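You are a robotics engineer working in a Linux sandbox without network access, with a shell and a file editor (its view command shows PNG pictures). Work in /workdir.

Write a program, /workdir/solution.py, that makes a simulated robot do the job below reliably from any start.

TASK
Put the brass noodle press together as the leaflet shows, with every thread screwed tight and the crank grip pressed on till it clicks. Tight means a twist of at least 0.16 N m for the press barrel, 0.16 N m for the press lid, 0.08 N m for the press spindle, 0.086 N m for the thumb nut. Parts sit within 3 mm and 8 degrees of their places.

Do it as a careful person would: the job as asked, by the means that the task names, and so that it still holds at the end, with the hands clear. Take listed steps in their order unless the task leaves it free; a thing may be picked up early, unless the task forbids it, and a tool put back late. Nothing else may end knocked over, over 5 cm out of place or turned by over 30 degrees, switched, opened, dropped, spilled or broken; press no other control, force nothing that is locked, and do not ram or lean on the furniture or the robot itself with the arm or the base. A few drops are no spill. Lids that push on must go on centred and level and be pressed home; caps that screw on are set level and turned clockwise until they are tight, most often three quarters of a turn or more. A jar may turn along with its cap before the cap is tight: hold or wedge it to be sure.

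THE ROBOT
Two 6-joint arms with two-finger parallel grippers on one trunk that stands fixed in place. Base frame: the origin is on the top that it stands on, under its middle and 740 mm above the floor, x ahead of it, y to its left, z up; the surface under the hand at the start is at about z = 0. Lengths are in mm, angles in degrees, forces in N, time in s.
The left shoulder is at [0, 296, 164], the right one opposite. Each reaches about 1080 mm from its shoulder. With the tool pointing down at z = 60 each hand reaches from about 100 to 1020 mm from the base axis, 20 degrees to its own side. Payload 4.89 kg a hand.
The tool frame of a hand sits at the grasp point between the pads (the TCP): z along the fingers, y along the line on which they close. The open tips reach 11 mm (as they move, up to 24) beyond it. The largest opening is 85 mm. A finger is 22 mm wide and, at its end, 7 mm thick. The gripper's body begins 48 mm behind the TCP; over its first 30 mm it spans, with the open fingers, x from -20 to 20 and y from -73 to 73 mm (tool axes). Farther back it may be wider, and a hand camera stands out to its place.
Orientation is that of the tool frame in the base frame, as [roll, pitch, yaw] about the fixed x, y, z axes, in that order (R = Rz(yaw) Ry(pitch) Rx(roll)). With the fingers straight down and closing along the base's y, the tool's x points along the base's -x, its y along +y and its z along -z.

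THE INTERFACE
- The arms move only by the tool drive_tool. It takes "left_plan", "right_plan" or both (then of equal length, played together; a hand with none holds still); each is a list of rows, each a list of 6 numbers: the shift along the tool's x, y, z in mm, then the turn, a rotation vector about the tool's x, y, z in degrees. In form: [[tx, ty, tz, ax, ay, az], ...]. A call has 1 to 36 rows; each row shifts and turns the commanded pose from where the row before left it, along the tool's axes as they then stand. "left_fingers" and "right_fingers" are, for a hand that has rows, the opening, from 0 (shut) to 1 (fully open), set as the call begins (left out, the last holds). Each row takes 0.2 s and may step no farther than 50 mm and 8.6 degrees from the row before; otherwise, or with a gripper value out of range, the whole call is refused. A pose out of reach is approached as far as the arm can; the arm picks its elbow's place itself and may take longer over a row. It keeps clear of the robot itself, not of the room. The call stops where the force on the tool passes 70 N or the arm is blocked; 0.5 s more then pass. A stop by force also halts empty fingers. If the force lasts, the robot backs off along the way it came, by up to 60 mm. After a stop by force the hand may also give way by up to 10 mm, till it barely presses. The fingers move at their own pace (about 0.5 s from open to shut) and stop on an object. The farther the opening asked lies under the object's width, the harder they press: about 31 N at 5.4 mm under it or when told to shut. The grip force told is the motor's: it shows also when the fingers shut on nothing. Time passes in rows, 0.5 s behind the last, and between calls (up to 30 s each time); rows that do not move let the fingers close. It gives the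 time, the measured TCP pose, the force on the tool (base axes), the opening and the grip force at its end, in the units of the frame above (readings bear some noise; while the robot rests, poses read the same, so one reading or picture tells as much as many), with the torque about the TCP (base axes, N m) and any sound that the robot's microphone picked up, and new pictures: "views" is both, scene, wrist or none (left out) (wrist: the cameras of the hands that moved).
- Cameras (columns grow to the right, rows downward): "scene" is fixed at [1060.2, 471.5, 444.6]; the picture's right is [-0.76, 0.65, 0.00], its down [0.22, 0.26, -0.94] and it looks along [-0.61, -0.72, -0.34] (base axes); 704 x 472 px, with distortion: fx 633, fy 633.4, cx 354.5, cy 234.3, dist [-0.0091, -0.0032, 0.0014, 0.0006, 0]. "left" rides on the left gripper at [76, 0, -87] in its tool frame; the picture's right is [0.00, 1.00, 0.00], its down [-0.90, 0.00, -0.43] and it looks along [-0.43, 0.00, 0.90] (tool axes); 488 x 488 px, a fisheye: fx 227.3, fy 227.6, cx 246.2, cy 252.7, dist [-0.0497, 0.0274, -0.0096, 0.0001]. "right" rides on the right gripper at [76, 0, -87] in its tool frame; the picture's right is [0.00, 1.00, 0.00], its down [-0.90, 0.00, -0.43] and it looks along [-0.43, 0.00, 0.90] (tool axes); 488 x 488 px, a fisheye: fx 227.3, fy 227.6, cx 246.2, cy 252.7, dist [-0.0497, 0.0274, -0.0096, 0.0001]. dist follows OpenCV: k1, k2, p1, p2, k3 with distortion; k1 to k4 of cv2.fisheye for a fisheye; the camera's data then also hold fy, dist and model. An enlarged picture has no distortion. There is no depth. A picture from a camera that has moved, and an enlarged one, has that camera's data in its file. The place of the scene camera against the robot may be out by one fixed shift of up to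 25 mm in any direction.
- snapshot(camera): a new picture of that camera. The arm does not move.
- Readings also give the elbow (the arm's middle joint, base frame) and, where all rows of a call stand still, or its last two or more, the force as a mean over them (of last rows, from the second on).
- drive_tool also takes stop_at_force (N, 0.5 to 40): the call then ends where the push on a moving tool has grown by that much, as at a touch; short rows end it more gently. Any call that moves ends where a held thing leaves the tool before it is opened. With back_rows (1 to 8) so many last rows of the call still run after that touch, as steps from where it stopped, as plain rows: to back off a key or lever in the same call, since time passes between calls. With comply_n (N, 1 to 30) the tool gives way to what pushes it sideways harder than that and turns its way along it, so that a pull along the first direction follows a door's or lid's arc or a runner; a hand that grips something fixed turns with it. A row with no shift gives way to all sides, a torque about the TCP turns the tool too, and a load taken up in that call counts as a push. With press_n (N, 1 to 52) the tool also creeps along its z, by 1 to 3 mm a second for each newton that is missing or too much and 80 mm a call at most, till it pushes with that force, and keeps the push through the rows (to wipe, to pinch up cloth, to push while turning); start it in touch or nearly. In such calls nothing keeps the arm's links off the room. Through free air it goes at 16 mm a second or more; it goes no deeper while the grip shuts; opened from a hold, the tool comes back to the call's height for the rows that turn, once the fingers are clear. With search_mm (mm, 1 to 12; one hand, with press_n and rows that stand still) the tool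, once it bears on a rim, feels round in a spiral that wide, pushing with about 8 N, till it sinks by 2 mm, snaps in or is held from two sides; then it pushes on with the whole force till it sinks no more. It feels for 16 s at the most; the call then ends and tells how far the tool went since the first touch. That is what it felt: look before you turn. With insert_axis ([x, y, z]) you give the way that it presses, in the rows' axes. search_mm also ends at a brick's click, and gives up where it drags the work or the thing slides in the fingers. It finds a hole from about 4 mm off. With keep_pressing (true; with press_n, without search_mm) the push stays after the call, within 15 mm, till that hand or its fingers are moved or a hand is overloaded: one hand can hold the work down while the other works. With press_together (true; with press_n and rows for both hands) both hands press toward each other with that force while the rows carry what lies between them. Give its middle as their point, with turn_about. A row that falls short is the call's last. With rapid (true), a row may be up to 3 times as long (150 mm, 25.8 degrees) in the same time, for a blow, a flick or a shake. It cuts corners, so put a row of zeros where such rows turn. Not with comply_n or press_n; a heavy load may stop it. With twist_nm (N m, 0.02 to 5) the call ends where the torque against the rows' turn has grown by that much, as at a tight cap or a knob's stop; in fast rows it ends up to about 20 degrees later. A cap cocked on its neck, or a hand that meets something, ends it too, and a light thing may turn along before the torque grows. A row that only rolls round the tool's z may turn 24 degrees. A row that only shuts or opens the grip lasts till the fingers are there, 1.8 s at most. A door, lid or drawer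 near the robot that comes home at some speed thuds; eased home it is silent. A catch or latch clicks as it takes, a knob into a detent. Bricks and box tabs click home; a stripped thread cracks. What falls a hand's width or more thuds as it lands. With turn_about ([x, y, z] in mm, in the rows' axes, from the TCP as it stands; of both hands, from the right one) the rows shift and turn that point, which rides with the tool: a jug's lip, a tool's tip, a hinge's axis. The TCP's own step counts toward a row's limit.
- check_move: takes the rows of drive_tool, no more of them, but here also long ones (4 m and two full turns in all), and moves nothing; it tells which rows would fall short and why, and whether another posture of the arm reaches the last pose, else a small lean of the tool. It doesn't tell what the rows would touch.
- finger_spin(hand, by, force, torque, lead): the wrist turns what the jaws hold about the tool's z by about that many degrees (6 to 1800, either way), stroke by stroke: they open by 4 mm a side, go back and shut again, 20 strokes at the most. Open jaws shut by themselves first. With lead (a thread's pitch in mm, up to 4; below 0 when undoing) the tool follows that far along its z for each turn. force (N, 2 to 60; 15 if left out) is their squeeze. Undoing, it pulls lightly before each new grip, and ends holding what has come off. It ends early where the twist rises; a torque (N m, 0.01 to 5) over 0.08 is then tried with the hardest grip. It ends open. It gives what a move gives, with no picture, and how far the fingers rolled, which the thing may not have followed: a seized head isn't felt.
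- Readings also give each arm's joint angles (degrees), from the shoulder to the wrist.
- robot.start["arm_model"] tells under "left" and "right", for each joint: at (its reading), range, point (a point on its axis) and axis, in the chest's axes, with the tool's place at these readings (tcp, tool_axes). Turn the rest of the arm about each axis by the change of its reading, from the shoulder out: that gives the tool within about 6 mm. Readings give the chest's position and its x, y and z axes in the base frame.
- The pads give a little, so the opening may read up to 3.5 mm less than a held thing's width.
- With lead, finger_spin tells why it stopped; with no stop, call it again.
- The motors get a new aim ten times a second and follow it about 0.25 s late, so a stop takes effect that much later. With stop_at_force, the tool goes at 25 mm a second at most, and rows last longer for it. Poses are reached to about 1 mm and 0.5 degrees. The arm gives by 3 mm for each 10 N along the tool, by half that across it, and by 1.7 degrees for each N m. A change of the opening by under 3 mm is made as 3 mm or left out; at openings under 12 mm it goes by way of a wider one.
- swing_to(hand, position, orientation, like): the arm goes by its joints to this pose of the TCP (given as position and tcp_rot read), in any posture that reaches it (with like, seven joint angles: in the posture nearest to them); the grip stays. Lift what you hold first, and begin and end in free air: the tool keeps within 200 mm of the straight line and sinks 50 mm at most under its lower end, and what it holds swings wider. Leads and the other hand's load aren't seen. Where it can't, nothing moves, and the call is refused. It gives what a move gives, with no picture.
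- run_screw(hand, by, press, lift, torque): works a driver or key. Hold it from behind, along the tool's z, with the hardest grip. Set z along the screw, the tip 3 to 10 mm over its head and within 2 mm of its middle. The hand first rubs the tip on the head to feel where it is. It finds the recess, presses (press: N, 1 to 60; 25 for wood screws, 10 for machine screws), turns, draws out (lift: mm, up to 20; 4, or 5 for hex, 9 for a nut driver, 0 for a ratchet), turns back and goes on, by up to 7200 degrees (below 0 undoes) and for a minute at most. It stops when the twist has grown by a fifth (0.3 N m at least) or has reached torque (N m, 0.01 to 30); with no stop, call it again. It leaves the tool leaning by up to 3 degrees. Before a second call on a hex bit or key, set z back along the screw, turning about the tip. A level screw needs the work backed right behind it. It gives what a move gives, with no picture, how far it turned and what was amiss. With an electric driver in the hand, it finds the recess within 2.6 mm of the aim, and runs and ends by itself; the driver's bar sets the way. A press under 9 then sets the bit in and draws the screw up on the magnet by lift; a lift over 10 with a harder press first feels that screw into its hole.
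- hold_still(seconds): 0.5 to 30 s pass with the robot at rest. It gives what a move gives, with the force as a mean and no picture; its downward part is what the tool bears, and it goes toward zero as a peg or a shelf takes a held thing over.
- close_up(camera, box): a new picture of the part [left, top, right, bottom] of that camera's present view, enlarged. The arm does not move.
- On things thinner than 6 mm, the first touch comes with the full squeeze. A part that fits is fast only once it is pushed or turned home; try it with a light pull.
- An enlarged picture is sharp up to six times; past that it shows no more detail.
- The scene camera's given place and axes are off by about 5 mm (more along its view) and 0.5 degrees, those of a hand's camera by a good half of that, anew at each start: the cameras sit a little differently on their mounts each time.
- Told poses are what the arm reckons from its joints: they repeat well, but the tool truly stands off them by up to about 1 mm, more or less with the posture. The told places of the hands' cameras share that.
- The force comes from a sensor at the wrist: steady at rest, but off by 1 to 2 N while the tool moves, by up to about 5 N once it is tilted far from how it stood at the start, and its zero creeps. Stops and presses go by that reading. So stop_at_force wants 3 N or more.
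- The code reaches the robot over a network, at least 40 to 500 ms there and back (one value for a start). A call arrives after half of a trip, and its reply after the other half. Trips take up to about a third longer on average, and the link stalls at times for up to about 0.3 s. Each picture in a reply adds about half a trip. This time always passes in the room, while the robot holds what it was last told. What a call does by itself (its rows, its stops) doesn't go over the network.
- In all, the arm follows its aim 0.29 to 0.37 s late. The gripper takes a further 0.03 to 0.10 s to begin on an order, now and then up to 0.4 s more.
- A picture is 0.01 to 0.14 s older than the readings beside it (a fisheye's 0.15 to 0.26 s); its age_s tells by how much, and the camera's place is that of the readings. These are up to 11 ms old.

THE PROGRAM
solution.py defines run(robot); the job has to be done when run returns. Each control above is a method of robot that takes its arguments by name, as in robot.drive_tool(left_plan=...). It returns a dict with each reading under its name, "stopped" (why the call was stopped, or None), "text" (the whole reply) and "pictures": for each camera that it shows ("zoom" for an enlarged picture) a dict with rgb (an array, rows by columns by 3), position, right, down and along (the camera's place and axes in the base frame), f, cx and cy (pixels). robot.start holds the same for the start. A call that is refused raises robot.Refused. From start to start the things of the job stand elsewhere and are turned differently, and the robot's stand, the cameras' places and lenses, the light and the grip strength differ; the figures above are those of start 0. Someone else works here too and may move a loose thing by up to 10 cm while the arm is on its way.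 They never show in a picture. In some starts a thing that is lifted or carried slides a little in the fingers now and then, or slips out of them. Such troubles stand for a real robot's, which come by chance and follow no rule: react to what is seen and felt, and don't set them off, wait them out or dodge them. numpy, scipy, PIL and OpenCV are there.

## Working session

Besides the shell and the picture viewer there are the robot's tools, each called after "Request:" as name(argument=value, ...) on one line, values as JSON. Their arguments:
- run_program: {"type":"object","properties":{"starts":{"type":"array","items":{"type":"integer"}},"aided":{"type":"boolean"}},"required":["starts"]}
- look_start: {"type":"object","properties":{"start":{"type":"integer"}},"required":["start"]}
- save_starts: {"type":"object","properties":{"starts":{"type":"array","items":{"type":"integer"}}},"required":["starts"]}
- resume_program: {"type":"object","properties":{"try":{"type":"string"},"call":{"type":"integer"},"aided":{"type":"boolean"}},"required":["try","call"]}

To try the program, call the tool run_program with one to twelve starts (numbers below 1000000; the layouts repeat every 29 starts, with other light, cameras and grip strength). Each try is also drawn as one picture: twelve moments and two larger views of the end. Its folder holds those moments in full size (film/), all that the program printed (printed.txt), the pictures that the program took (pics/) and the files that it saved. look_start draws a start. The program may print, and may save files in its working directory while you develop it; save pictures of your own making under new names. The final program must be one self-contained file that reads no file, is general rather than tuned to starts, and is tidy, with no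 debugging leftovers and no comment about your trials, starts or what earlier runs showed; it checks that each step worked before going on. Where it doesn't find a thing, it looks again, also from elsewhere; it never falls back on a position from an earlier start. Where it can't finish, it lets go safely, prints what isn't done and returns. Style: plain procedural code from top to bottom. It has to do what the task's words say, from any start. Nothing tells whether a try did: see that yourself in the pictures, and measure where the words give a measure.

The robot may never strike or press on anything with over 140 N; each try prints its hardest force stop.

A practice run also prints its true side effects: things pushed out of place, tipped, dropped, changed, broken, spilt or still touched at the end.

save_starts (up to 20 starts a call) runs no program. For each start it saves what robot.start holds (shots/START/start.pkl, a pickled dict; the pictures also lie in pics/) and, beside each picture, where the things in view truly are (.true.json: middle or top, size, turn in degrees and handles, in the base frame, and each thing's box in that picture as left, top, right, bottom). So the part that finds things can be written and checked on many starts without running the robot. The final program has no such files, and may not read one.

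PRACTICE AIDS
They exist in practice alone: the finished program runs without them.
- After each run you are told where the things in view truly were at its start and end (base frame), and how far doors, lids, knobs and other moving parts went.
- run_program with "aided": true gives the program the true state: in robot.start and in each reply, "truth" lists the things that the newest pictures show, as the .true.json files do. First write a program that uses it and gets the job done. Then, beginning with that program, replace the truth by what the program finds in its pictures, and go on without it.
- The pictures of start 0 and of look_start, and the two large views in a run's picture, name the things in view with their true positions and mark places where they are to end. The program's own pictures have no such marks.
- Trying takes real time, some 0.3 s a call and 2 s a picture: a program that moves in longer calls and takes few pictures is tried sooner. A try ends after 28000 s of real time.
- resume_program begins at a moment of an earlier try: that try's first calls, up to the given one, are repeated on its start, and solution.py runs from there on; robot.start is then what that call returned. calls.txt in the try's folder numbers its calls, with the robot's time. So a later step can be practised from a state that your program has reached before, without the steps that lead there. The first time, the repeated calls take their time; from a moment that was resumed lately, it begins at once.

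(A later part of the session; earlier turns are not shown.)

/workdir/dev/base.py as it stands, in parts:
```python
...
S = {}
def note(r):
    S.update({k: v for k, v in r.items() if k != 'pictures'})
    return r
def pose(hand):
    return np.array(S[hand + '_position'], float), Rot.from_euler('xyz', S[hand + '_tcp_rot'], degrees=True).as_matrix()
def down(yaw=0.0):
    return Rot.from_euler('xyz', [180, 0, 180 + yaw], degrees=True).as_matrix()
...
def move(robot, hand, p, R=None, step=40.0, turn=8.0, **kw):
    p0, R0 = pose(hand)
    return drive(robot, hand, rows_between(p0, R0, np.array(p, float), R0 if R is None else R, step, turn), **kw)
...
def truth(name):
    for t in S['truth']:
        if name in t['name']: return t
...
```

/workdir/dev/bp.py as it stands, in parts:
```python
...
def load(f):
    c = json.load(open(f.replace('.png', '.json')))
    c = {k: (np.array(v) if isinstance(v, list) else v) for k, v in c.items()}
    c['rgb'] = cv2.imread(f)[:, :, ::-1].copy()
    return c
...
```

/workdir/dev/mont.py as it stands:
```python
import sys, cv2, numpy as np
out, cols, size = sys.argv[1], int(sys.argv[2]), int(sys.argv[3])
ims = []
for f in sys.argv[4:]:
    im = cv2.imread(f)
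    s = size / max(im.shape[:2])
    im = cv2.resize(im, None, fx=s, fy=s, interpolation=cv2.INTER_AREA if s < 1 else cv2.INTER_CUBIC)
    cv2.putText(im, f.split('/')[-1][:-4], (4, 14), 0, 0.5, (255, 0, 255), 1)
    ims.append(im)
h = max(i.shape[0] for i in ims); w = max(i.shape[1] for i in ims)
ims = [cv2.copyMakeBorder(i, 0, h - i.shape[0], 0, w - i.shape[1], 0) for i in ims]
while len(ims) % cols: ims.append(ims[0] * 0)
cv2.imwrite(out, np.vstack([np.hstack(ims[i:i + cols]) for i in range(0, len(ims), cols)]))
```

View /workdir/tmp/a.png

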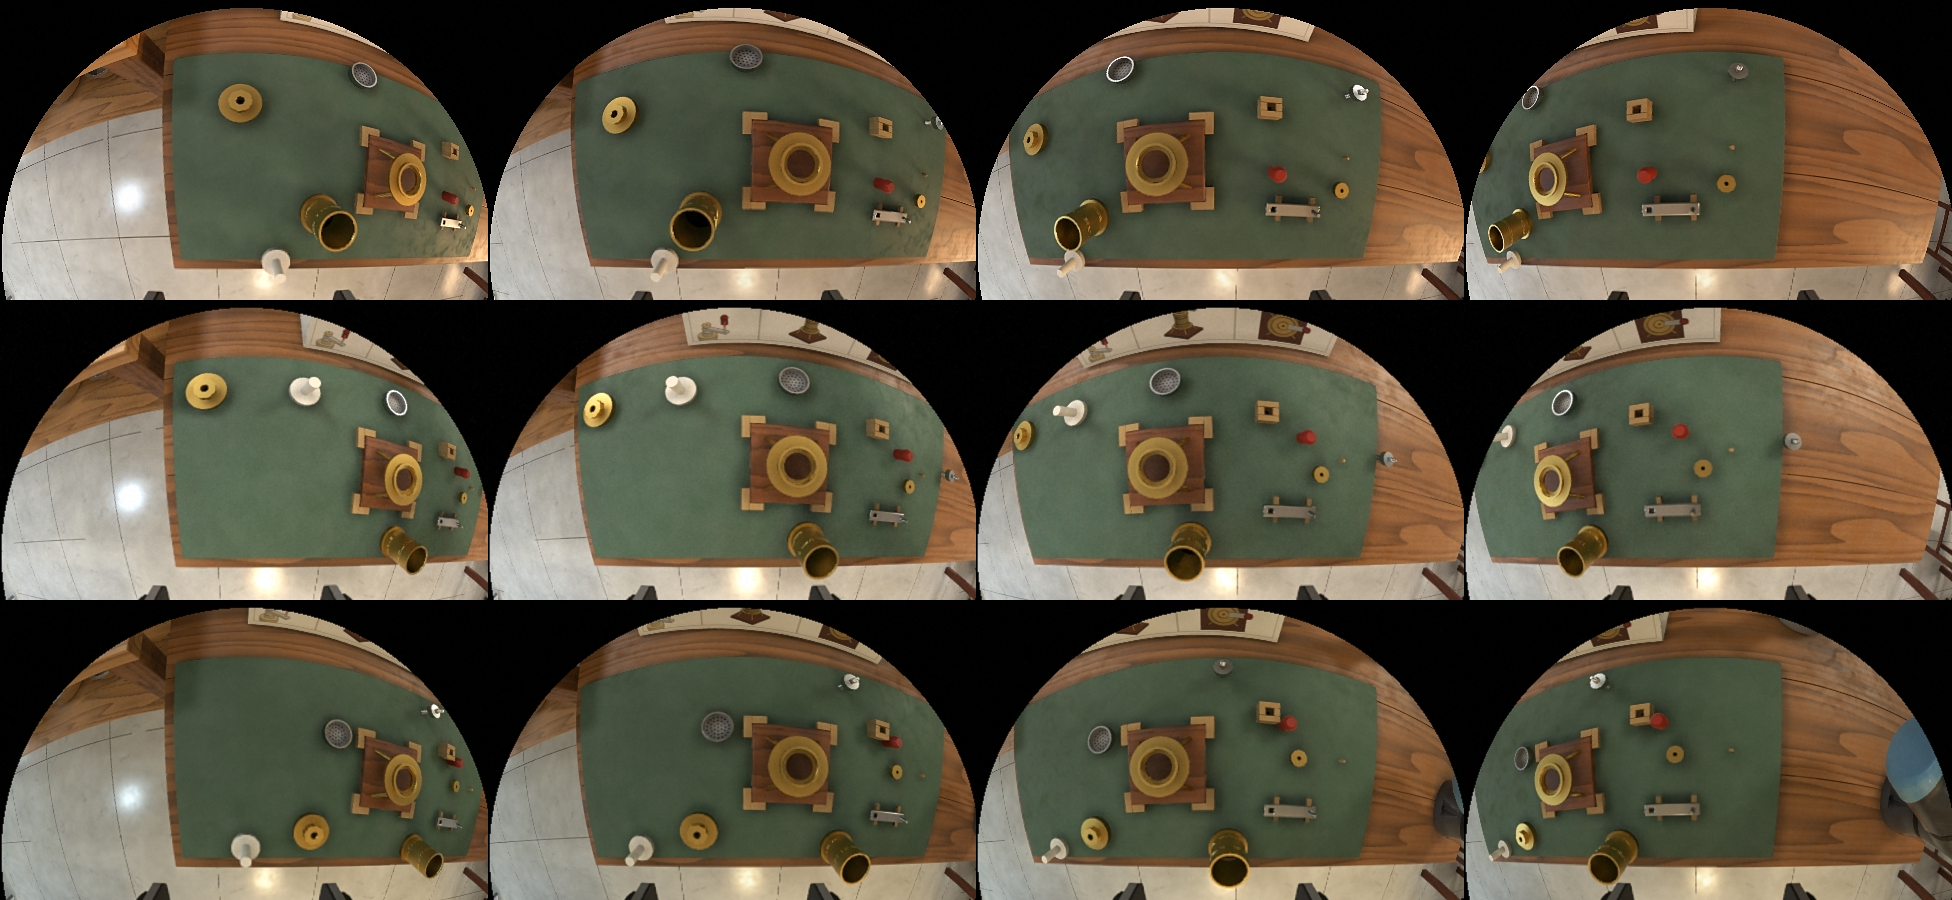

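View /workdir/tmp/b.png

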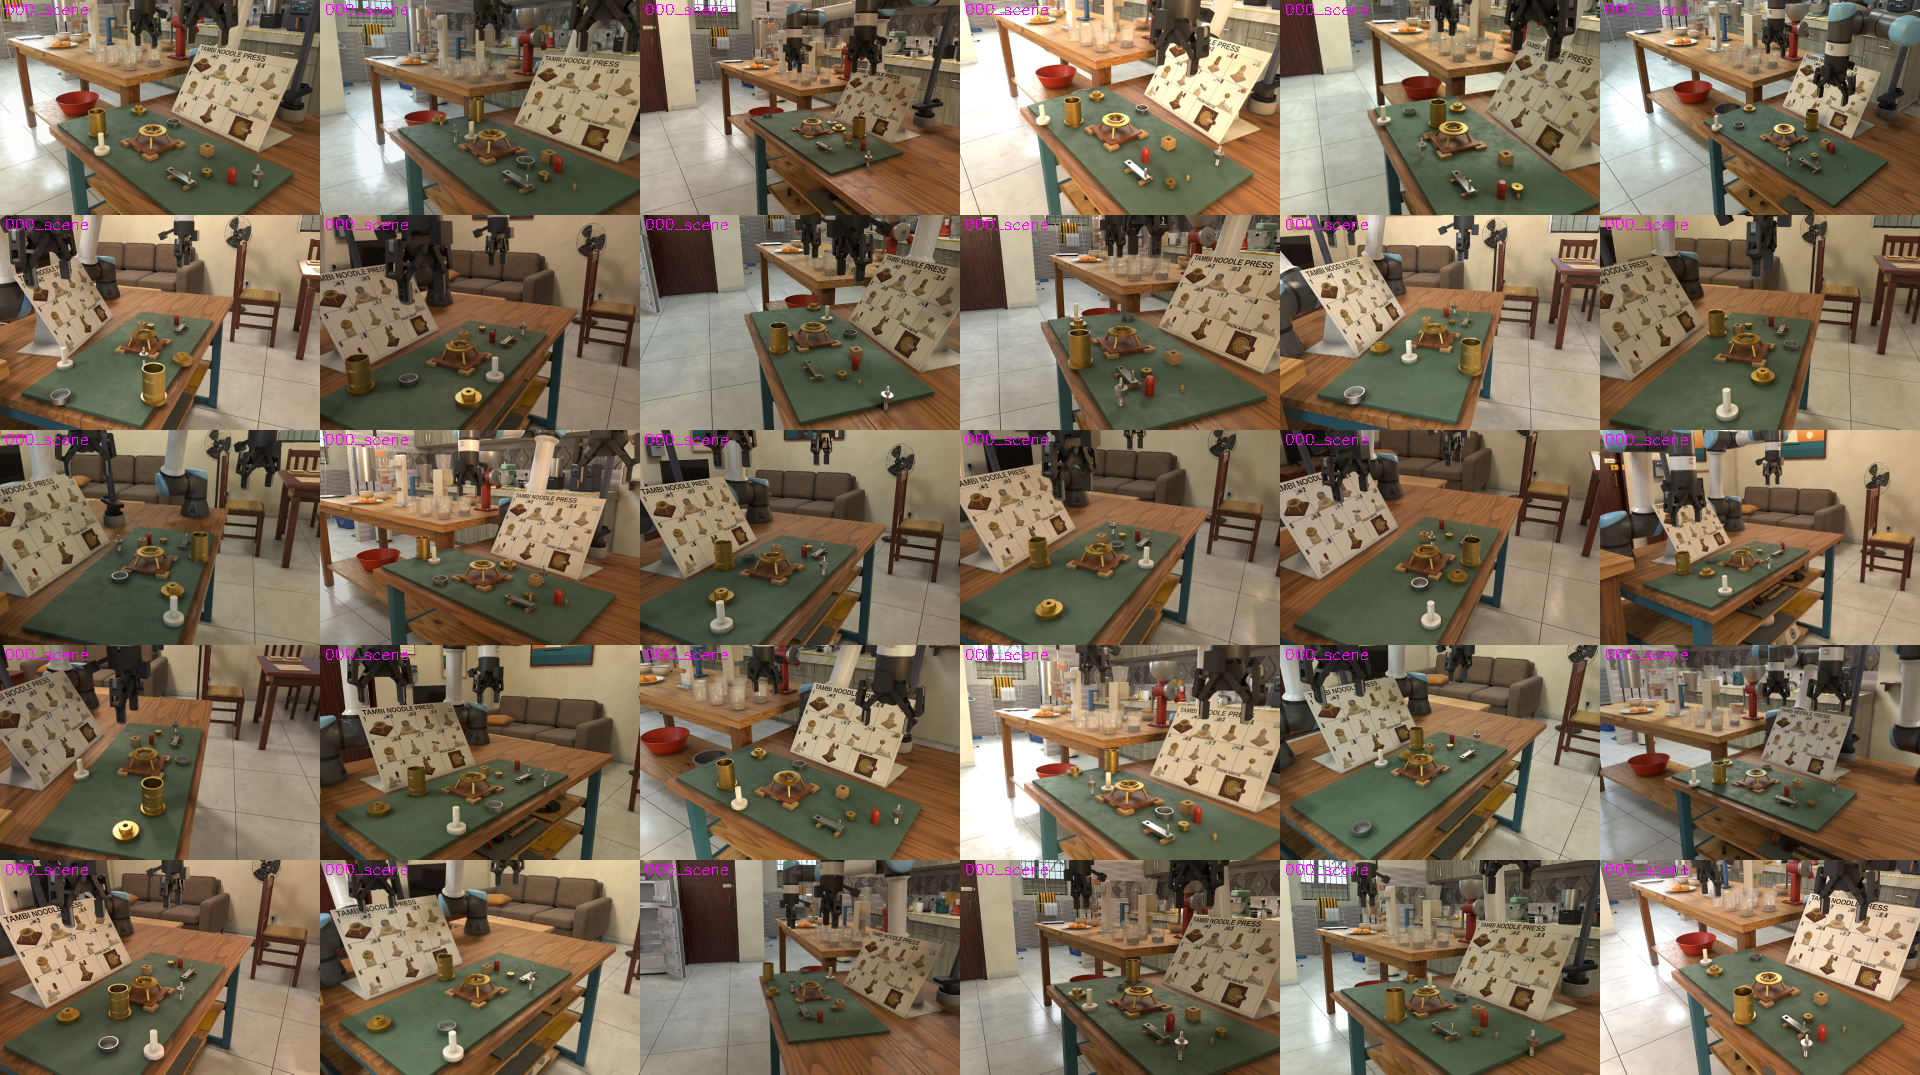

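```bash
cd /workdir && cat > /tmp/v.py <<'E'
import pickle, json, glob, numpy as np
for s in list(range(20))+list(range(29,39)):
    st = pickle.load(open(f'shots/{s}/start.pkl','rb'))
    T={}
    for f in glob.glob(f'shots/{s}/pics/*.true.json'):
        for t in json.load(open(f))['things']: T[t['name']]=t
    g=lambda k:[t for n,t in T.items() if k in n]
    L=g('leaflet'); B=g('board')[0]
    print(s,'L',np.round(st['left_position']).astype(int),round(st['left_tcp_rot'][2]),'R',np.round(st['right_position']).astype(int),round(st['right_tcp_rot'][2]),'board',B['centre'][:2],B['yaw'],'leaf',L and (L[0]['centre'][:2],L[0]['yaw']), 'base',np.round(np.array(st['arm_model']['right']['joints'][0]['point'])+st['chest position']) if 'joints' in st['arm_model']['right'] else '')
print(json.dumps(st['arm_model']['right'])[:1500])
print([ (n,t['centre'],t['size']) for n,t in T.items() if 'leaf' in n])
E
python3 /tmp/v.py; cut -c1-200 runs/013_start3/calls.txt | head -12; tail -12 runs/013_start3/printed.txt | cut -c1-300; ls runs/013_start3 runs/013_start3/film
```

```text
0 L [560  30 348] -180 R [ 432 -358  288] 180 board [555.0, -160.0] 90.0 leaf ([235.0, -130.0], 86.0) base 
1 L [540 153 321] -180 R [ 434 -355  331] 180 board [555.0, -160.0] 90.0 leaf ([228.0, -124.0], 91.0) base 
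2 L [547 128 320] -180 R [ 555 -339  274] 180 board [555.0, -160.0] 90.0 leaf ([245.0, -108.0], 89.0) base 
3 L [558  54 290] 180 R [ 291 -258  305] 180 board [555.0, -160.0] 90.0 leaf ([215.0, -136.0], 83.0) base 
4 L [550 114 342] -180 R [ 476 -408  301] 180 board [555.0, -160.0] 90.0 leaf ([253.0, -131.0], 86.0) base 
5 L [559  42 258] 180 R [ 434 -356  315] -180 board [555.0, -160.0] 90.0 leaf ([232.0, -191.0], 88.0) base 
6 L [628  63 267] 180 R [ 545 -536  319] 180 board [555.0, -160.0] 90.0 leaf [] base 
7 L [546 130 274] -180 R [ 666 -427  280] 180 board [555.0, -160.0] 90.0 leaf [] base 
8 L [558  60 278] 180 R [ 508 -353  275] 180 board [555.0, -160.0] 90.0 leaf ([257.0, -106.0], 90.0) base 
9 L [620  64 303] 180 R [ 469 -458  260] 180 board [555.0, -160.0] 90.0 leaf [] base 
10 L [561  18 266] -180 R [ 259 -289  338] -180 board [505.0, -210.0] 90.0 leaf ([210.0, -163.0], 93.0) base 
11 L [546 127 325] 180 R [ 659 -330  303] -180 board [555.0, -160.0] 90.0 leaf [] base 
12 L [659 204 266] -180 R [ 509 -235  314] -180 board [506.0, -74.0] 135.0 leaf ([296.0, -326.0], 130.0) base 
13 L [532 178 342] 180 R [ 455 -329  274] 180 board [555.0, -160.0] 90.0 leaf ([222.0, -131.0], 84.0) base 
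14 L [543 142 331] -180 R [ 529 -328  343] -180 board [505.0, -160.0] 90.0 leaf [] base 
15 L [540 153 343] 180 R [ 647 -377  293] -180 board [555.0, -160.0] 90.0 leaf [] base 
16 L [552 100 287] 180 R [ 454 -330  287] 180 board [555.0, -160.0] 90.0 leaf ([218.0, -136.0], 87.0) base 
17 L [543 140 343] 180 R [ 623 -499  262] 180 board [555.0, -160.0] 90.0 leaf [] base 
18 L [553  90 352] 180 R [ 576 -322  260] 180 board [555.0, -160.0] 90.0 leaf ([211.0, -127.0], 88.0) base 
19 L [474  26 285] 180 R [ 552 -442  321] 180 board [555.0, -160.0] 90.0 leaf ([258.0, -129.0], 88.0) base 
29 L [549 115 288] -180 R [ 412 -382  269] 180 board [555.0, -160.0] 90.0 leaf ([235.0, -130.0], 86.0) base 
30 L [548 120 282] -180 R [ 573 -336  354] 180 board [555.0, -160.0] 90.0 leaf ([228.0, -124.0], 91.0) base 
31 L [555  82 296] 180 R [ 606 -446  335] 180 board [555.0, -160.0] 90.0 leaf ([245.0, -108.0], 89.0) base 
32 L [546 127 350] 180 R [ 288 -260  307] 180 board [555.0, -160.0] 90.0 leaf ([215.0, -136.0], 83.0) base 
33 L [558  55 267] 180 R [ 574 -390  316] 180 board [555.0, -160.0] 90.0 leaf ([253.0, -131.0], 86.0) base 
34 L [561  -2 342] 180 R [ 340 -332  286] 180 board [555.0, -160.0] 90.0 leaf ([232.0, -191.0], 88.0) base 
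35 L [558  60 345] 180 R [ 598 -407  284] 180 board [555.0, -160.0] 90.0 leaf [] base 
36 L [559  50 316] 180 R [ 639 -425  309] -180 board [555.0, -160.0] 90.0 leaf ([233.0, -154.0], 91.0) base 
1 2.8 s drive_tool
2 5.7 s drive_tool
3 5.8 s snapshot
4 6.1 s close_up
5 8.2 s drive_tool
6 8.4 s snapshot
7 8.6 s close_up
8 10.6 s drive_tool
9 10.8 s snapshot
10 11.0 s close_up
11 13.0 s drive_tool
12 13.2 s snapshot
z+10 52.4 [563.9, -160.9, 155.0] [-179.7, 0.0, -179.9] [-0.2, 0.1, 0.4] [0.0, -0.02, 0.0]
z-10x 55.3 [564.1, -160.9, 164.4] [-179.8, 0.0, -179.9] [-0.4, -0.2, -0.4] [0.01, -0.04, -0.01]
z-10x 58.1 [564.6, -160.4, 174.8] [-179.8, 0.0, -179.9] [0.0, 0.0, -0.2] [0.0, 0.02, -0.01]
z-10x 61.0 [564.0, -160.6, 185.1] [-179.8, 0.0, -179.9] [-0.4, -0.1, -0.6] [0.01, -0.05, -0.01]
z-10x 63.8 [564.4, -160.4, 195.1] [-179.8, 0.0, -179.9] [0.0, 0.6, -0.5] [-0.07, 0.02, 0.01]
rz5 64.9 [564.4, -160.4, 195.0] [-179.8, 0.0, 175.1] [-0.1, -0.1, -0.4] [0.02, 0.0, -0.01]
rz5 65.9 [564.4, -160.4, 195.0] [-179.8, 0.0, 169.9] [-0.3, 0.4, -0.6] [-0.05, -0.02, -0.01]
rz5 67.0 [564.4, -160.4, 194.9] [-179.8, 0.0, 164.9] [-0.2, 0.0, -0.3] [-0.01, 0.0, -0.02]
rz5 68.0 [564.4, -160.4, 194.9] [-179.8, 0.0, 160.0] [-0.1, -0.1, -0.4] [0.0, 0.0, 0.0]
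rx.2 69.0 [564.4, -160.4, 194.9] [-179.8, 0.0, 159.9] [0.0, 0.1, -0.1] [-0.04, 0.01, 0.01]
rx.2 70.1 [564.6, -160.4, 194.9] [-179.3, -0.1, 159.9] [0.0, 0.3, -0.2] [-0.05, 0.03, 0.01]
rx.2 71.1 [564.5, -160.4, 194.9] [-179.3, -0.1, 159.9] [0.0, 0.1, -0.3] [-0.02, 0.02, 0.0]
runs/013_start3:
calls.txt
film
film.png
pics
printed.txt
solution.py
store.pkl

runs/013_start3/film:
00_0s.png
01_6s.png
02_11s.png
03_22s.png
04_30s.png
05_36s.png
06_41s.png
07_46s.png
08_51s.png
09_64s.png
10_69s.png
11_71s.pngTraceback (most recent call last):
  File "/tmp/v.py", line 8, in <module>
    L=g('leaflet'); B=g('board')[0]
                      ~~~~~~~~~~^^^
IndexError: list index out of range
```

```bash
cd /workdir && python3 - <<'E'
import pickle, json
st = pickle.load(open('shots/3/start.pkl','rb'))
print(st['arm_model'])
print(st['right_joint angles'], st['right_elbow'], st['left_joint angles'], st['left_elbow'])
E
python3 dev/mont.py tmp/a.png 2 800 runs/013_start3/film/00_0s.png runs/013_start3/film/01_6s.png runs/013_start3/film/02_11s.png runs/013_start3/film/11_71s.png
```

```text
{'left': {'at': [23.77, 15.51, 0.0, 80.52, 96.06, 90.0, 23.72], 'range': [[-170.0, 170.0], [-95.0, 112.0], [0.0, 0.0], [2.0, 164.0], [-66.0, 273.0], [-170.0, 170.0], [-175.0, 175.0]], 'point': [[60.0, 420.0, 0.0], [4.4, 293.7, 0.0], [4.4, 293.7, 0.0], [161.2, 367.8, 409.5], [518.0, 210.6, 368.4], [466.8, 94.4, 368.4], [558.4, 54.1, 268.4]], 'axis': [[0.0, 0.0, -1.0], [0.4031, 0.9152, 0.0], [0.0, 0.0, 0.0], [0.4031, 0.9152, 0.0], [-0.4031, -0.9152, 0.0], [0.9152, -0.4031, 0.0005], [-0.0005, 0.0002, 1.0]], 'slides': [False, False, False, False, False, False, False], 'tcp': [558.4, 54.1, 126.4], 'tool_axes': [[-1.0, 0.0008, -0.0005], [0.0008, 1.0, -0.0002], [0.0005, -0.0002, -1.0]]}, 'right': {'at':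 [6.75, -34.8, 0.0, 119.74, 84.96, 89.99, 6.71], 'range': [[-170.0, 170.0], [-95.0, 112.0], [0.0, 0.0], [2.0, 164.0], [-66.0, 273.0], [-170.0, 170.0], [-175.0, 175.0]], 'point': [[60.0, -420.0, 0.0], [43.8, -283.0, 0.0], [43.8, -283.0, 0.0], [-181.7, -441.6, 349.0], [206.1, -395.7, 383.6], [191.1, -269.5, 383.6], [290.5, -257.8, 283.6]], 'axis': [[0.0, 0.0, 1.0], [-0.1175, 0.9931, 0.0], [0.0, 0.0, 0.0], [-0.1175, 0.9931, 0.0], [0.1175, -0.9931, 0.0], [-0.9931, -0.1175, -0.0004], [0.0004, 0.0002, -1.0]], 'slides': [False, False, False, False, False, False, False], 'tcp': [290.5, -257.7, 141.6], 'tool_axes': [[-1.0, -0.0006, -0.0004], [-0.0006, 1.0, 0.0002], [0.0004, 0.0002, -1.0]]}}
[6.8, -34.8, 0.0, 119.7, 85.0, 90.0, 6.7] [-181.8, -441.9, 512.9] [23.8, 15.5, 0.0, 80.5, 96.1, 90.0, 23.7] [161.1, 368.0, 574.0]
```

View /workdir/tmp/a.png

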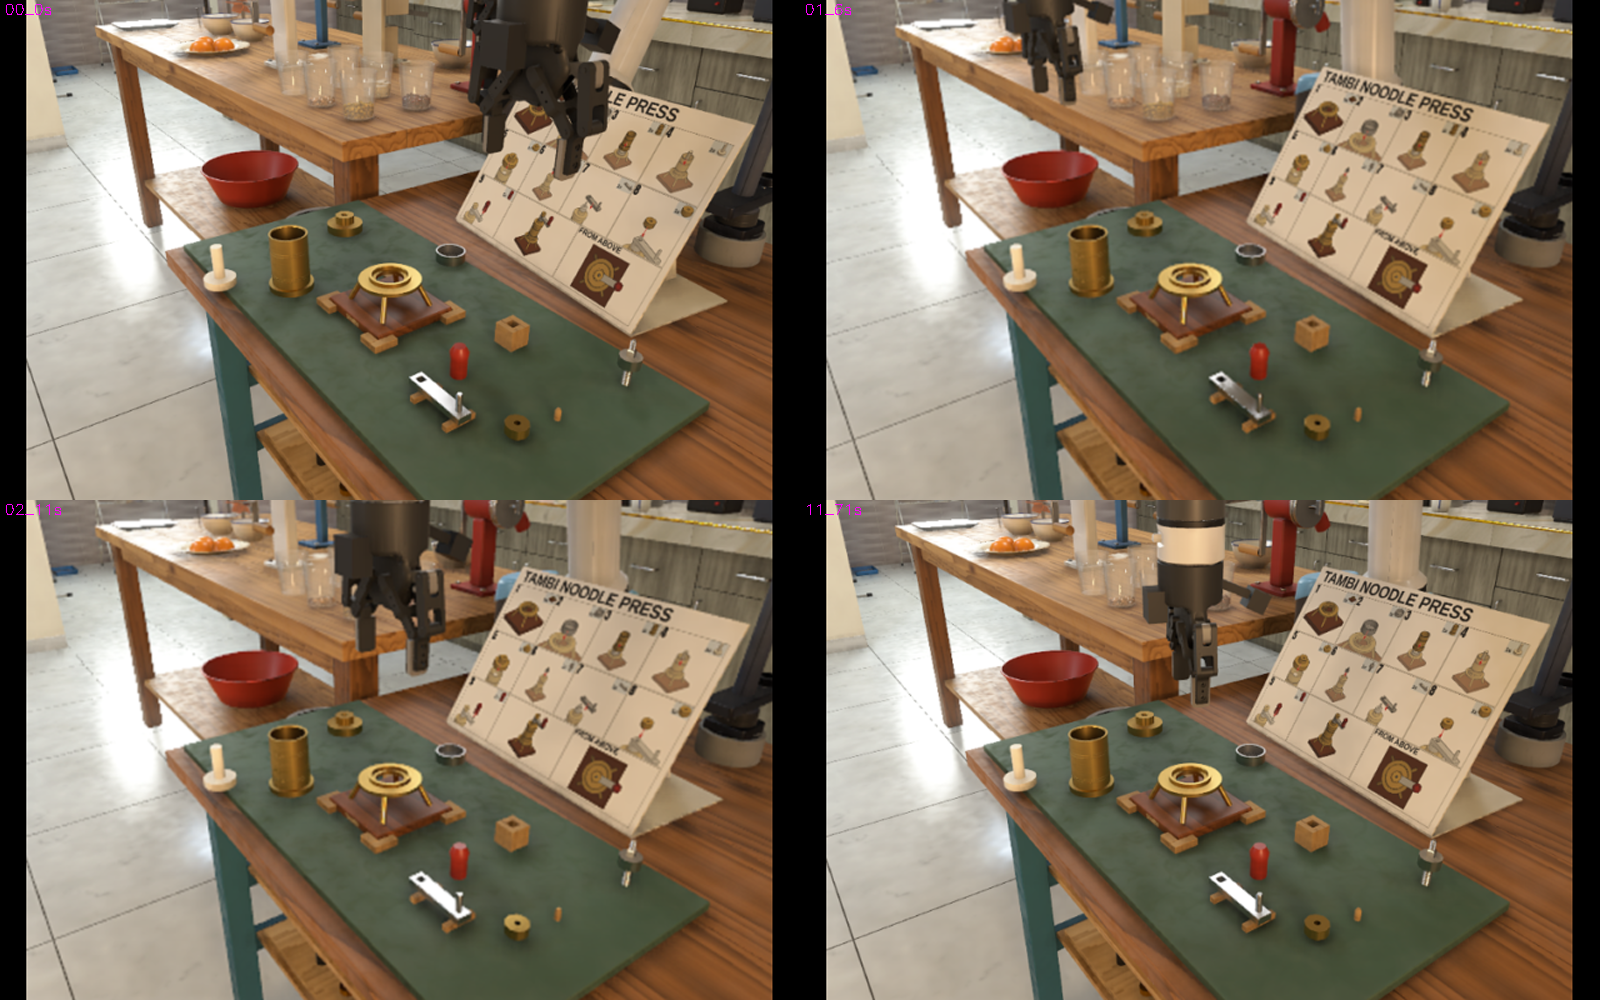

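```bash
cd /workdir && python3 - <<'E'
import cv2, numpy as np
ims=[]
for s,box in ((6,(0,60,300,330)),(10,(0,40,300,310)),(3,(404,50,704,320)),(29,(404,50,704,320)),(18,(0,40,300,310)),(12,(0,40,300,310))):
    im=cv2.imread(f'shots/{s}/pics/000_scene.png')[box[1]:box[3],box[0]:box[2]]
    ims.append(cv2.resize(im,None,fx=2,fy=2,interpolation=cv2.INTER_CUBIC))
cv2.imwrite('tmp/a.png',np.vstack([np.hstack(ims[:3]),np.hstack(ims[3:])]))
E
```

```text
(no output)
```

View /workdir/tmp/a.png

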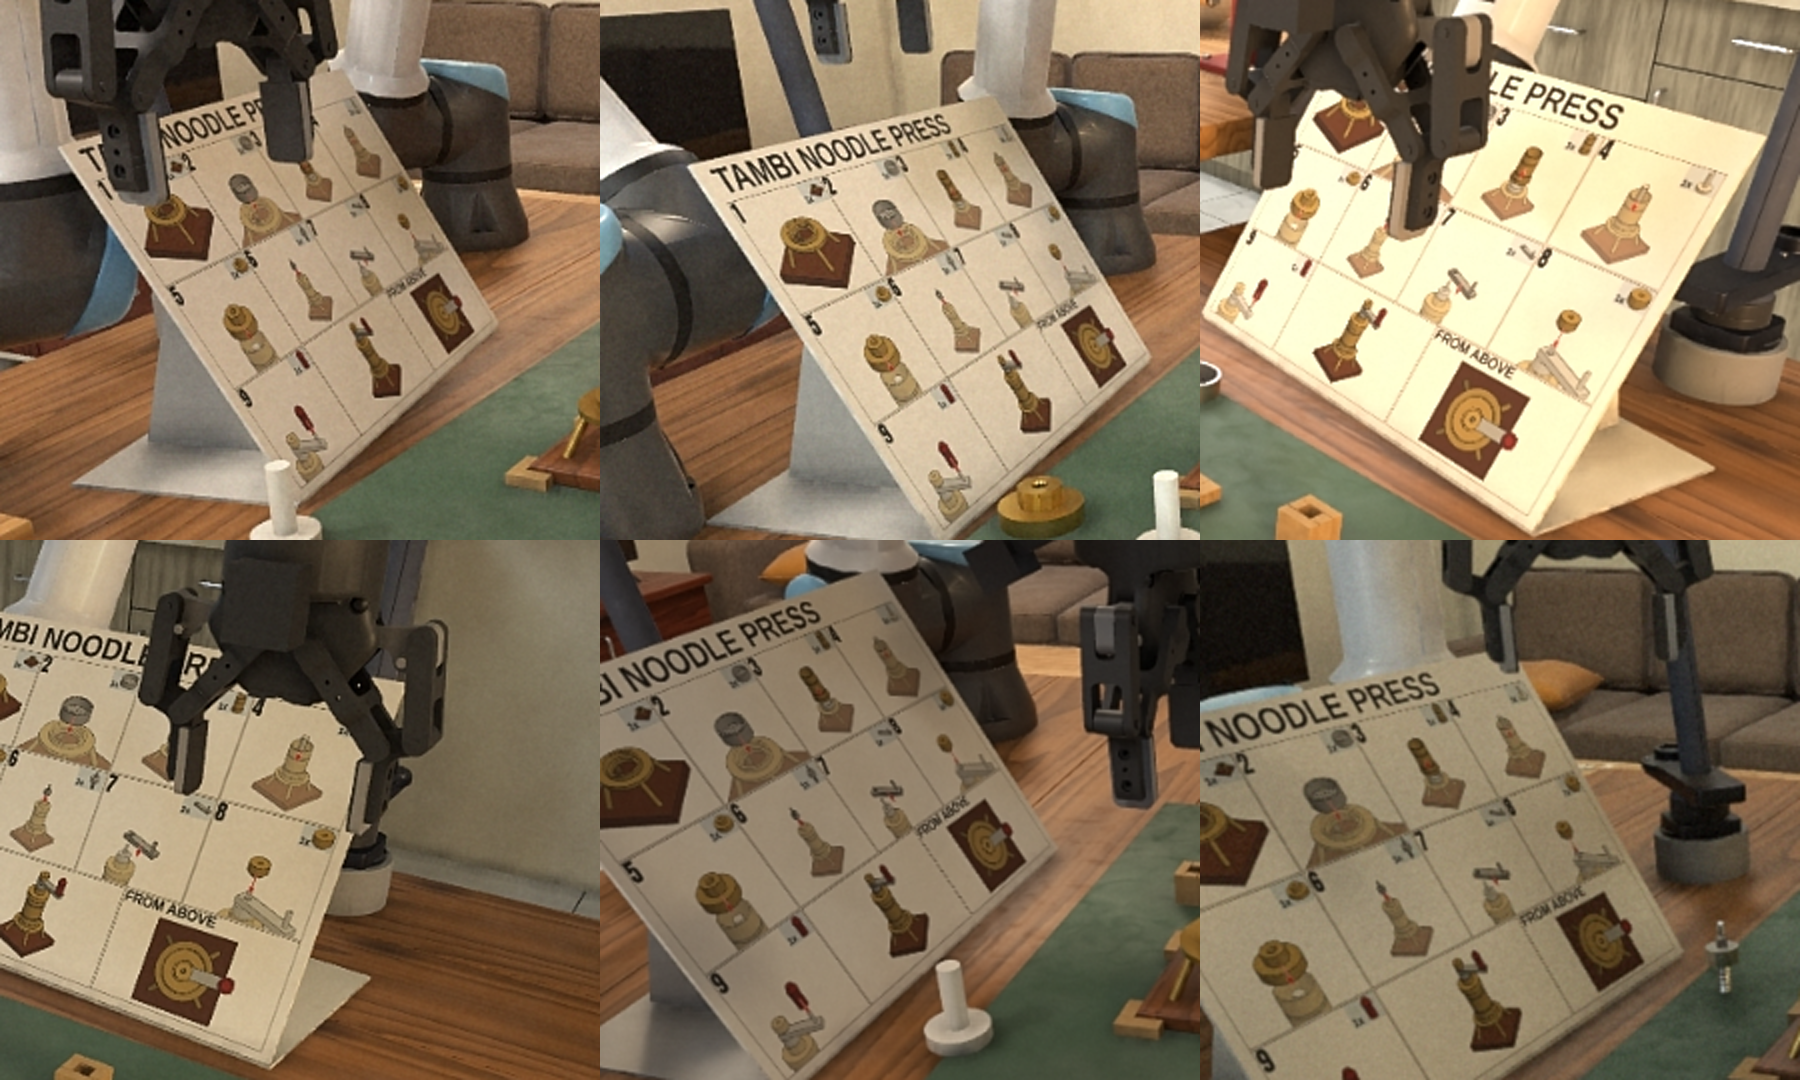

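```bash
cd /workdir && cat > /tmp/v.py <<'E'
import pickle, json, glob, numpy as np, cv2
def things(s):
    T={}
    for f in glob.glob(f'shots/{s}/pics/*.true.json'):
        for t in json.load(open(f))['things']: T[t['name']]=t
    return T
def hit(s, uv, lx):
    st = pickle.load(open(f'shots/{s}/start.pkl','rb')); c=st['pictures']['scene']
    L=[t for n,t in things(s).items() if 'leaflet' in n][0]
    a=np.radians(L['yaw']); ex=np.array([np.cos(a),np.sin(a),0]); ey=np.array([-np.sin(a),np.cos(a),0]); o=np.r_[L['centre'][:2],0]
    d=c['along']+c['right']*(uv[0]-c['cx'])/c['f']+c['down']*(uv[1]-c['cy'])/c['f']
    if lx is None: t=-c['position'][2]/d[2]
    else: t=(lx-(c['position']-o)@ex)/(d@ex)
    P=c['position']+t*d-o
    return np.round([P@ex,P@ey,P[2]])
f10=lambda u,v:((u-600)/2,40+v/2)
for name,uv,lx in (('top',(688,167),-210),('bottom',(940,535),-210),('foot back',(707,525),None),('strut foot',(790,473),None),('far top',(992,98),210),('far bottom',(1151,355),210)):
    print(10,name,hit(10,f10(*uv),lx))
f3=lambda u,v:(404+(u-1200)/2,50+v/2)
for name,uv,lx in (('top',(1762,134),210),('bottom',(1535,533),210),('foot back',(1715,468),None),('strut foot',(1619,427),None)):
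    print(3,name,hit(3,f3(*uv),lx))
print([ (n,t['centre'],t['size']) for n,t in things(3).items() if 'leaf' in n])
print('strut top', hit(10,f10(808,345),-147))
E
python3 /tmp/v.py
```

```text
10 top [-210.   56.  278.]
10 bottom [-210.  -95.   30.]
10 foot back [-183.  120.    0.]
10 strut foot [-83. 120.   0.]
10 far top [210.  60. 278.]
10 far bottom [210. -92.  26.]
3 top [210.  54. 279.]
3 bottom [210. -91.  21.]
3 foot back [191. 128.   0.]
3 strut foot [109. 116.   0.]
[('tambi press leaflet', [215.0, -136.0, 133.0], [420.0, 193.0, 265.0])]
strut top [-147.   35.  139.]
```

```bash
cd /workdir && cat > dev/layouts.py <<'E'
import pickle, json, glob, numpy as np
def things(s):
    T={}
    for k in (s+58, s+29, s):
        for f in glob.glob(f'/workdir/shots/{k}/pics/*.true.json'):
            for t in json.load(open(f))['things']: T[t['name']]=t
    return T
E
cat > /tmp/v.py <<'E'
import sys; sys.path.insert(0,'dev')
from layouts import *
def leaf_pts(L):
    a=np.radians(L['yaw']); ex=np.array([np.cos(a),np.sin(a),0]); ey=np.array([-np.sin(a),np.cos(a),0]); o=np.r_[L['centre'][:2],0]
    P=[]
    for t in np.linspace(0,1,40):
        for lx in np.linspace(-210,210,60): P.append(o+lx*ex+(-94+t*148)*ey+[0,0,5+t*258])
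        for lx in np.linspace(-105,105,30): P.append(o+lx*ex+(92-t*72)*ey+[0,0,t*200])
    return np.array(P)
def clear(P,h,lean):
    h=np.radians(h); f=np.array([np.cos(h),np.sin(h),0]); l=np.array([-np.sin(h),np.cos(h),0])
    d=P-[60,-420,164]; a,b,c=d@f,d@l,d[:,2]
    r=np.hypot(a,c)-60; e=b-205
    d1=np.where((r>0)&(e>0),np.hypot(r,e),np.maximum(r,e)).min()
    u=np.array([np.sin(np.radians(lean)),np.cos(np.radians(lean))]); s=np.clip(a*u[0]+c*u[1],0,425)
    d2=(np.sqrt((a-s*u[0])**2+(c-s*u[1])**2+(b-138)**2)-55).min()
    return d1,d2
def ik(p):
    d=np.array(p[:2])-[60,-420]; r=np.hypot(*d); h=np.degrees(np.arctan2(d[1],d[0])-np.arcsin(133/r))
    f=np.sqrt(r*r-133**2)-100; z=p[2]+242-164; D=np.hypot(f,z)
    lean=90-np.degrees(np.arctan2(z,f)+np.arccos((425**2+D*D-392**2)/(2*425*D)))
    return h,lean
print(ik([290.5,-257.7,305.4]))
for s in range(20):
    T=things(s); L=[t for n,t in T.items() if 'leaflet' in n]
    out=[]
    if L: P=leaf_pts(L[0])
    for n,t in T.items():
        if any(k in n for k in('die','barrel','piston','lid','spindle')):
            h,lean=ik(t['centre'][:2]+[60])
            c=clear(P,h,lean) if L else (0,0)
            if (min(c)<15 and L) or (not L and h<0): out.append(f"{n.split()[-1]}{[int(v) for v in t['centre'][:2]]} h{h:.0f} l{lean:.0f} c{c[0]:.0f}/{c[1]:.0f}")
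    print(s, L and (L[0]['centre'][:2],L[0]['yaw']), L and 'hmin %s'%min([h for h in range(-50,30) if min(clear(P,h,10))>0]), out)
P=leaf_pts([t for n,t in things(3).items() if 'leaflet' in n][0]); print(ik([485,-410,270]),clear(P,*ik([485,-410,270])))
E
python3 /tmp/v.py
```

```text
(np.float64(6.99985172604958), np.float64(-34.702933466789474))
0 ([235.0, -130.0], 86.0) hmin -15 ['piston[708, -222] h6 l34 c84/-6', 'barrel[657, -334] h-5 l25 c52/-8', 'lid[436, -407] h-19 l-2 c14/14']
1 ([228.0, -124.0], 91.0) hmin -18 ['barrel[432, -442] h-24 l-3 c16/9', 'lid[569, -491] h-23 l16 c16/-18']
2 ([245.0, -108.0], 89.0) hmin -23 ['die[644, -473] h-18 l24 c38/-15']
3 ([215.0, -136.0], 83.0) hmin -3 ['piston[724, -361] h-6 l33 c23/-52', 'barrel[643, -295] h-1 l25 c41/-23', 'lid[478, -418] h-18 l4 c0/-23']
4 ([253.0, -131.0], 86.0) hmin -23 ['die[618, -409] h-13 l20 c43/2', 'piston[721, -377] h-8 l32 c58/-15']
5 ([232.0, -191.0], 88.0) hmin -17 ['die[641, -361] h-7 l23 c46/-5', 'piston[720, -417] h-11 l32 c33/-32', 'lid[495, -464] h-23 l6 c-2/-6', 'spindle[681, -26] h22 l41 c84/14']
6 [] [] ['die[503, -508] h-28 l8 c0/0', 'piston[403, -369] h-14 l-7 c0/0', 'barrel[712, -422] h-12 l31 c0/0']
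7 ([233.0, -154.0], 91.0) hmin -21 ['piston[703, -209] h7 l34 c91/5', 'barrel[437, -412] h-19 l-2 c12/24', 'lid[697, -333] h-4 l30 c59/-8', 'spindle[649, 138] h34 l51 c102/12']
8 ([257.0, -106.0], 90.0) hmin -31 []
9 ([236.0, -108.0], 98.0) hmin -35 ['piston[619, -491] h-21 l21 c37/5', 'spindle[686, 119] h31 l53 c145/6']
10 ([210.0, -163.0], 93.0) hmin -12 ['die[433, -559] h-40 l1 c-20/-41', 'barrel[665, -365] h-7 l26 c29/-22']
11 [] [] ['piston[614, -440] h-16 l20 c0/0', 'lid[651, -290] h-0 l26 c0/0']
12 ([296.0, -326.0], 130.0) hmin -24 ['piston[785, -147] h11 l46 c74/-32', 'lid[689, -93] h17 l37 c93/-4']
13 ([222.0, -131.0], 84.0) hmin -7 ['die[679, -235] h5 l30 c66/-15', 'piston[565, -408] h-14 l15 c7/-23', 'barrel[556, -489] h-23 l14 c5/-43']
14 [] [] ['piston[577, -457] h-19 l16 c0/0', 'lid[498, -369] h-11 l7 c0/0']
15 [] [] ['lid[596, -427] h-15 l18 c0/0']
16 ([218.0, -136.0], 87.0) hmin -9 ['die[600, -276] h1 l21 c56/3', 'piston[688, -391] h-10 l28 c22/-37', 'barrel[693, -99] h16 l38 c85/-5', 'lid[685, -201] h8 l32 c75/-9']
17 [] [] ['piston[697, -422] h-12 l29 c0/0', 'barrel[435, -367] h-13 l-2 c0/0', 'lid[535, -339] h-6 l12 c0/0']
18 ([211.0, -127.0], 88.0) hmin -7 ['die[682, -112] h15 l36 c83/-6', 'barrel[643, -365] h-8 l24 c22/-27', 'lid[603, -463] h-19 l19 c6/-41', 'spindle[616, 140] h36 l48 c92/8']
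19 ([258.0, -129.0], 88.0) hmin -28 ['piston[703, -366] h-7 l30 c69/1', 'spindle[718, 32] h25 l49 c127/11']
(np.float64(-16.88345825487617), np.float64(-11.138686858208786)) (np.float64(-0.16979735050810518), np.float64(4.66227459813269))
```

```bash
cd /workdir && cat > dev/e10.py <<'E'
def run(robot):
    note(robot.start)
    T = {t['name']: t for t in S['truth']}
    hand = 'right'
    def log(tag):
        note(robot.snapshot(camera='scene'))
        t = truth('leaflet'); j = S['right_joint angles']
        print(tag, 'h%.0f l%.0f' % (j[0], j[1]), t and ([int(v) for v in t['centre']], t['yaw'], t['tilt']))
    move(robot, 'left', [450, 420, 350], down())
    p, _ = pose(hand)
    move(robot, hand, [p[0], p[1], 340]); move(robot, hand, [500, -150, 340], down()); move(robot, hand, [500, -150, 200], down())
    log('home')
    def head(p):
        d = np.array(p[:2]) - [60, -420]
        return np.degrees(np.arctan2(d[1], d[0]) - np.arcsin(133 / np.hypot(*d)))
    parts = sorted([(head(t['centre']), n) for n, t in T.items() if any(k in n for k in ('die', 'barrel', 'piston', 'lid'))], reverse=True)
    for h, n in parts[-3:]:
        c = T[n]['centre']; z = {'die': 41, 'barrel': 94, 'piston': 86, 'lid': 52}[n.split()[-1]]
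        move(robot, hand, [c[0], c[1], 260]); log(n + ' 260')
        move(robot, hand, [c[0], c[1], 150]); log(n + ' 150')
        move(robot, hand, [c[0], c[1], z], stop_at_force=8); log(n + ' low')
        move(robot, hand, [c[0], c[1], 200]); move(robot, hand, [500, -150, 200]); log('home')
E
cat dev/base.py dev/e10.py > solution.py
```

```text
(no output)
```

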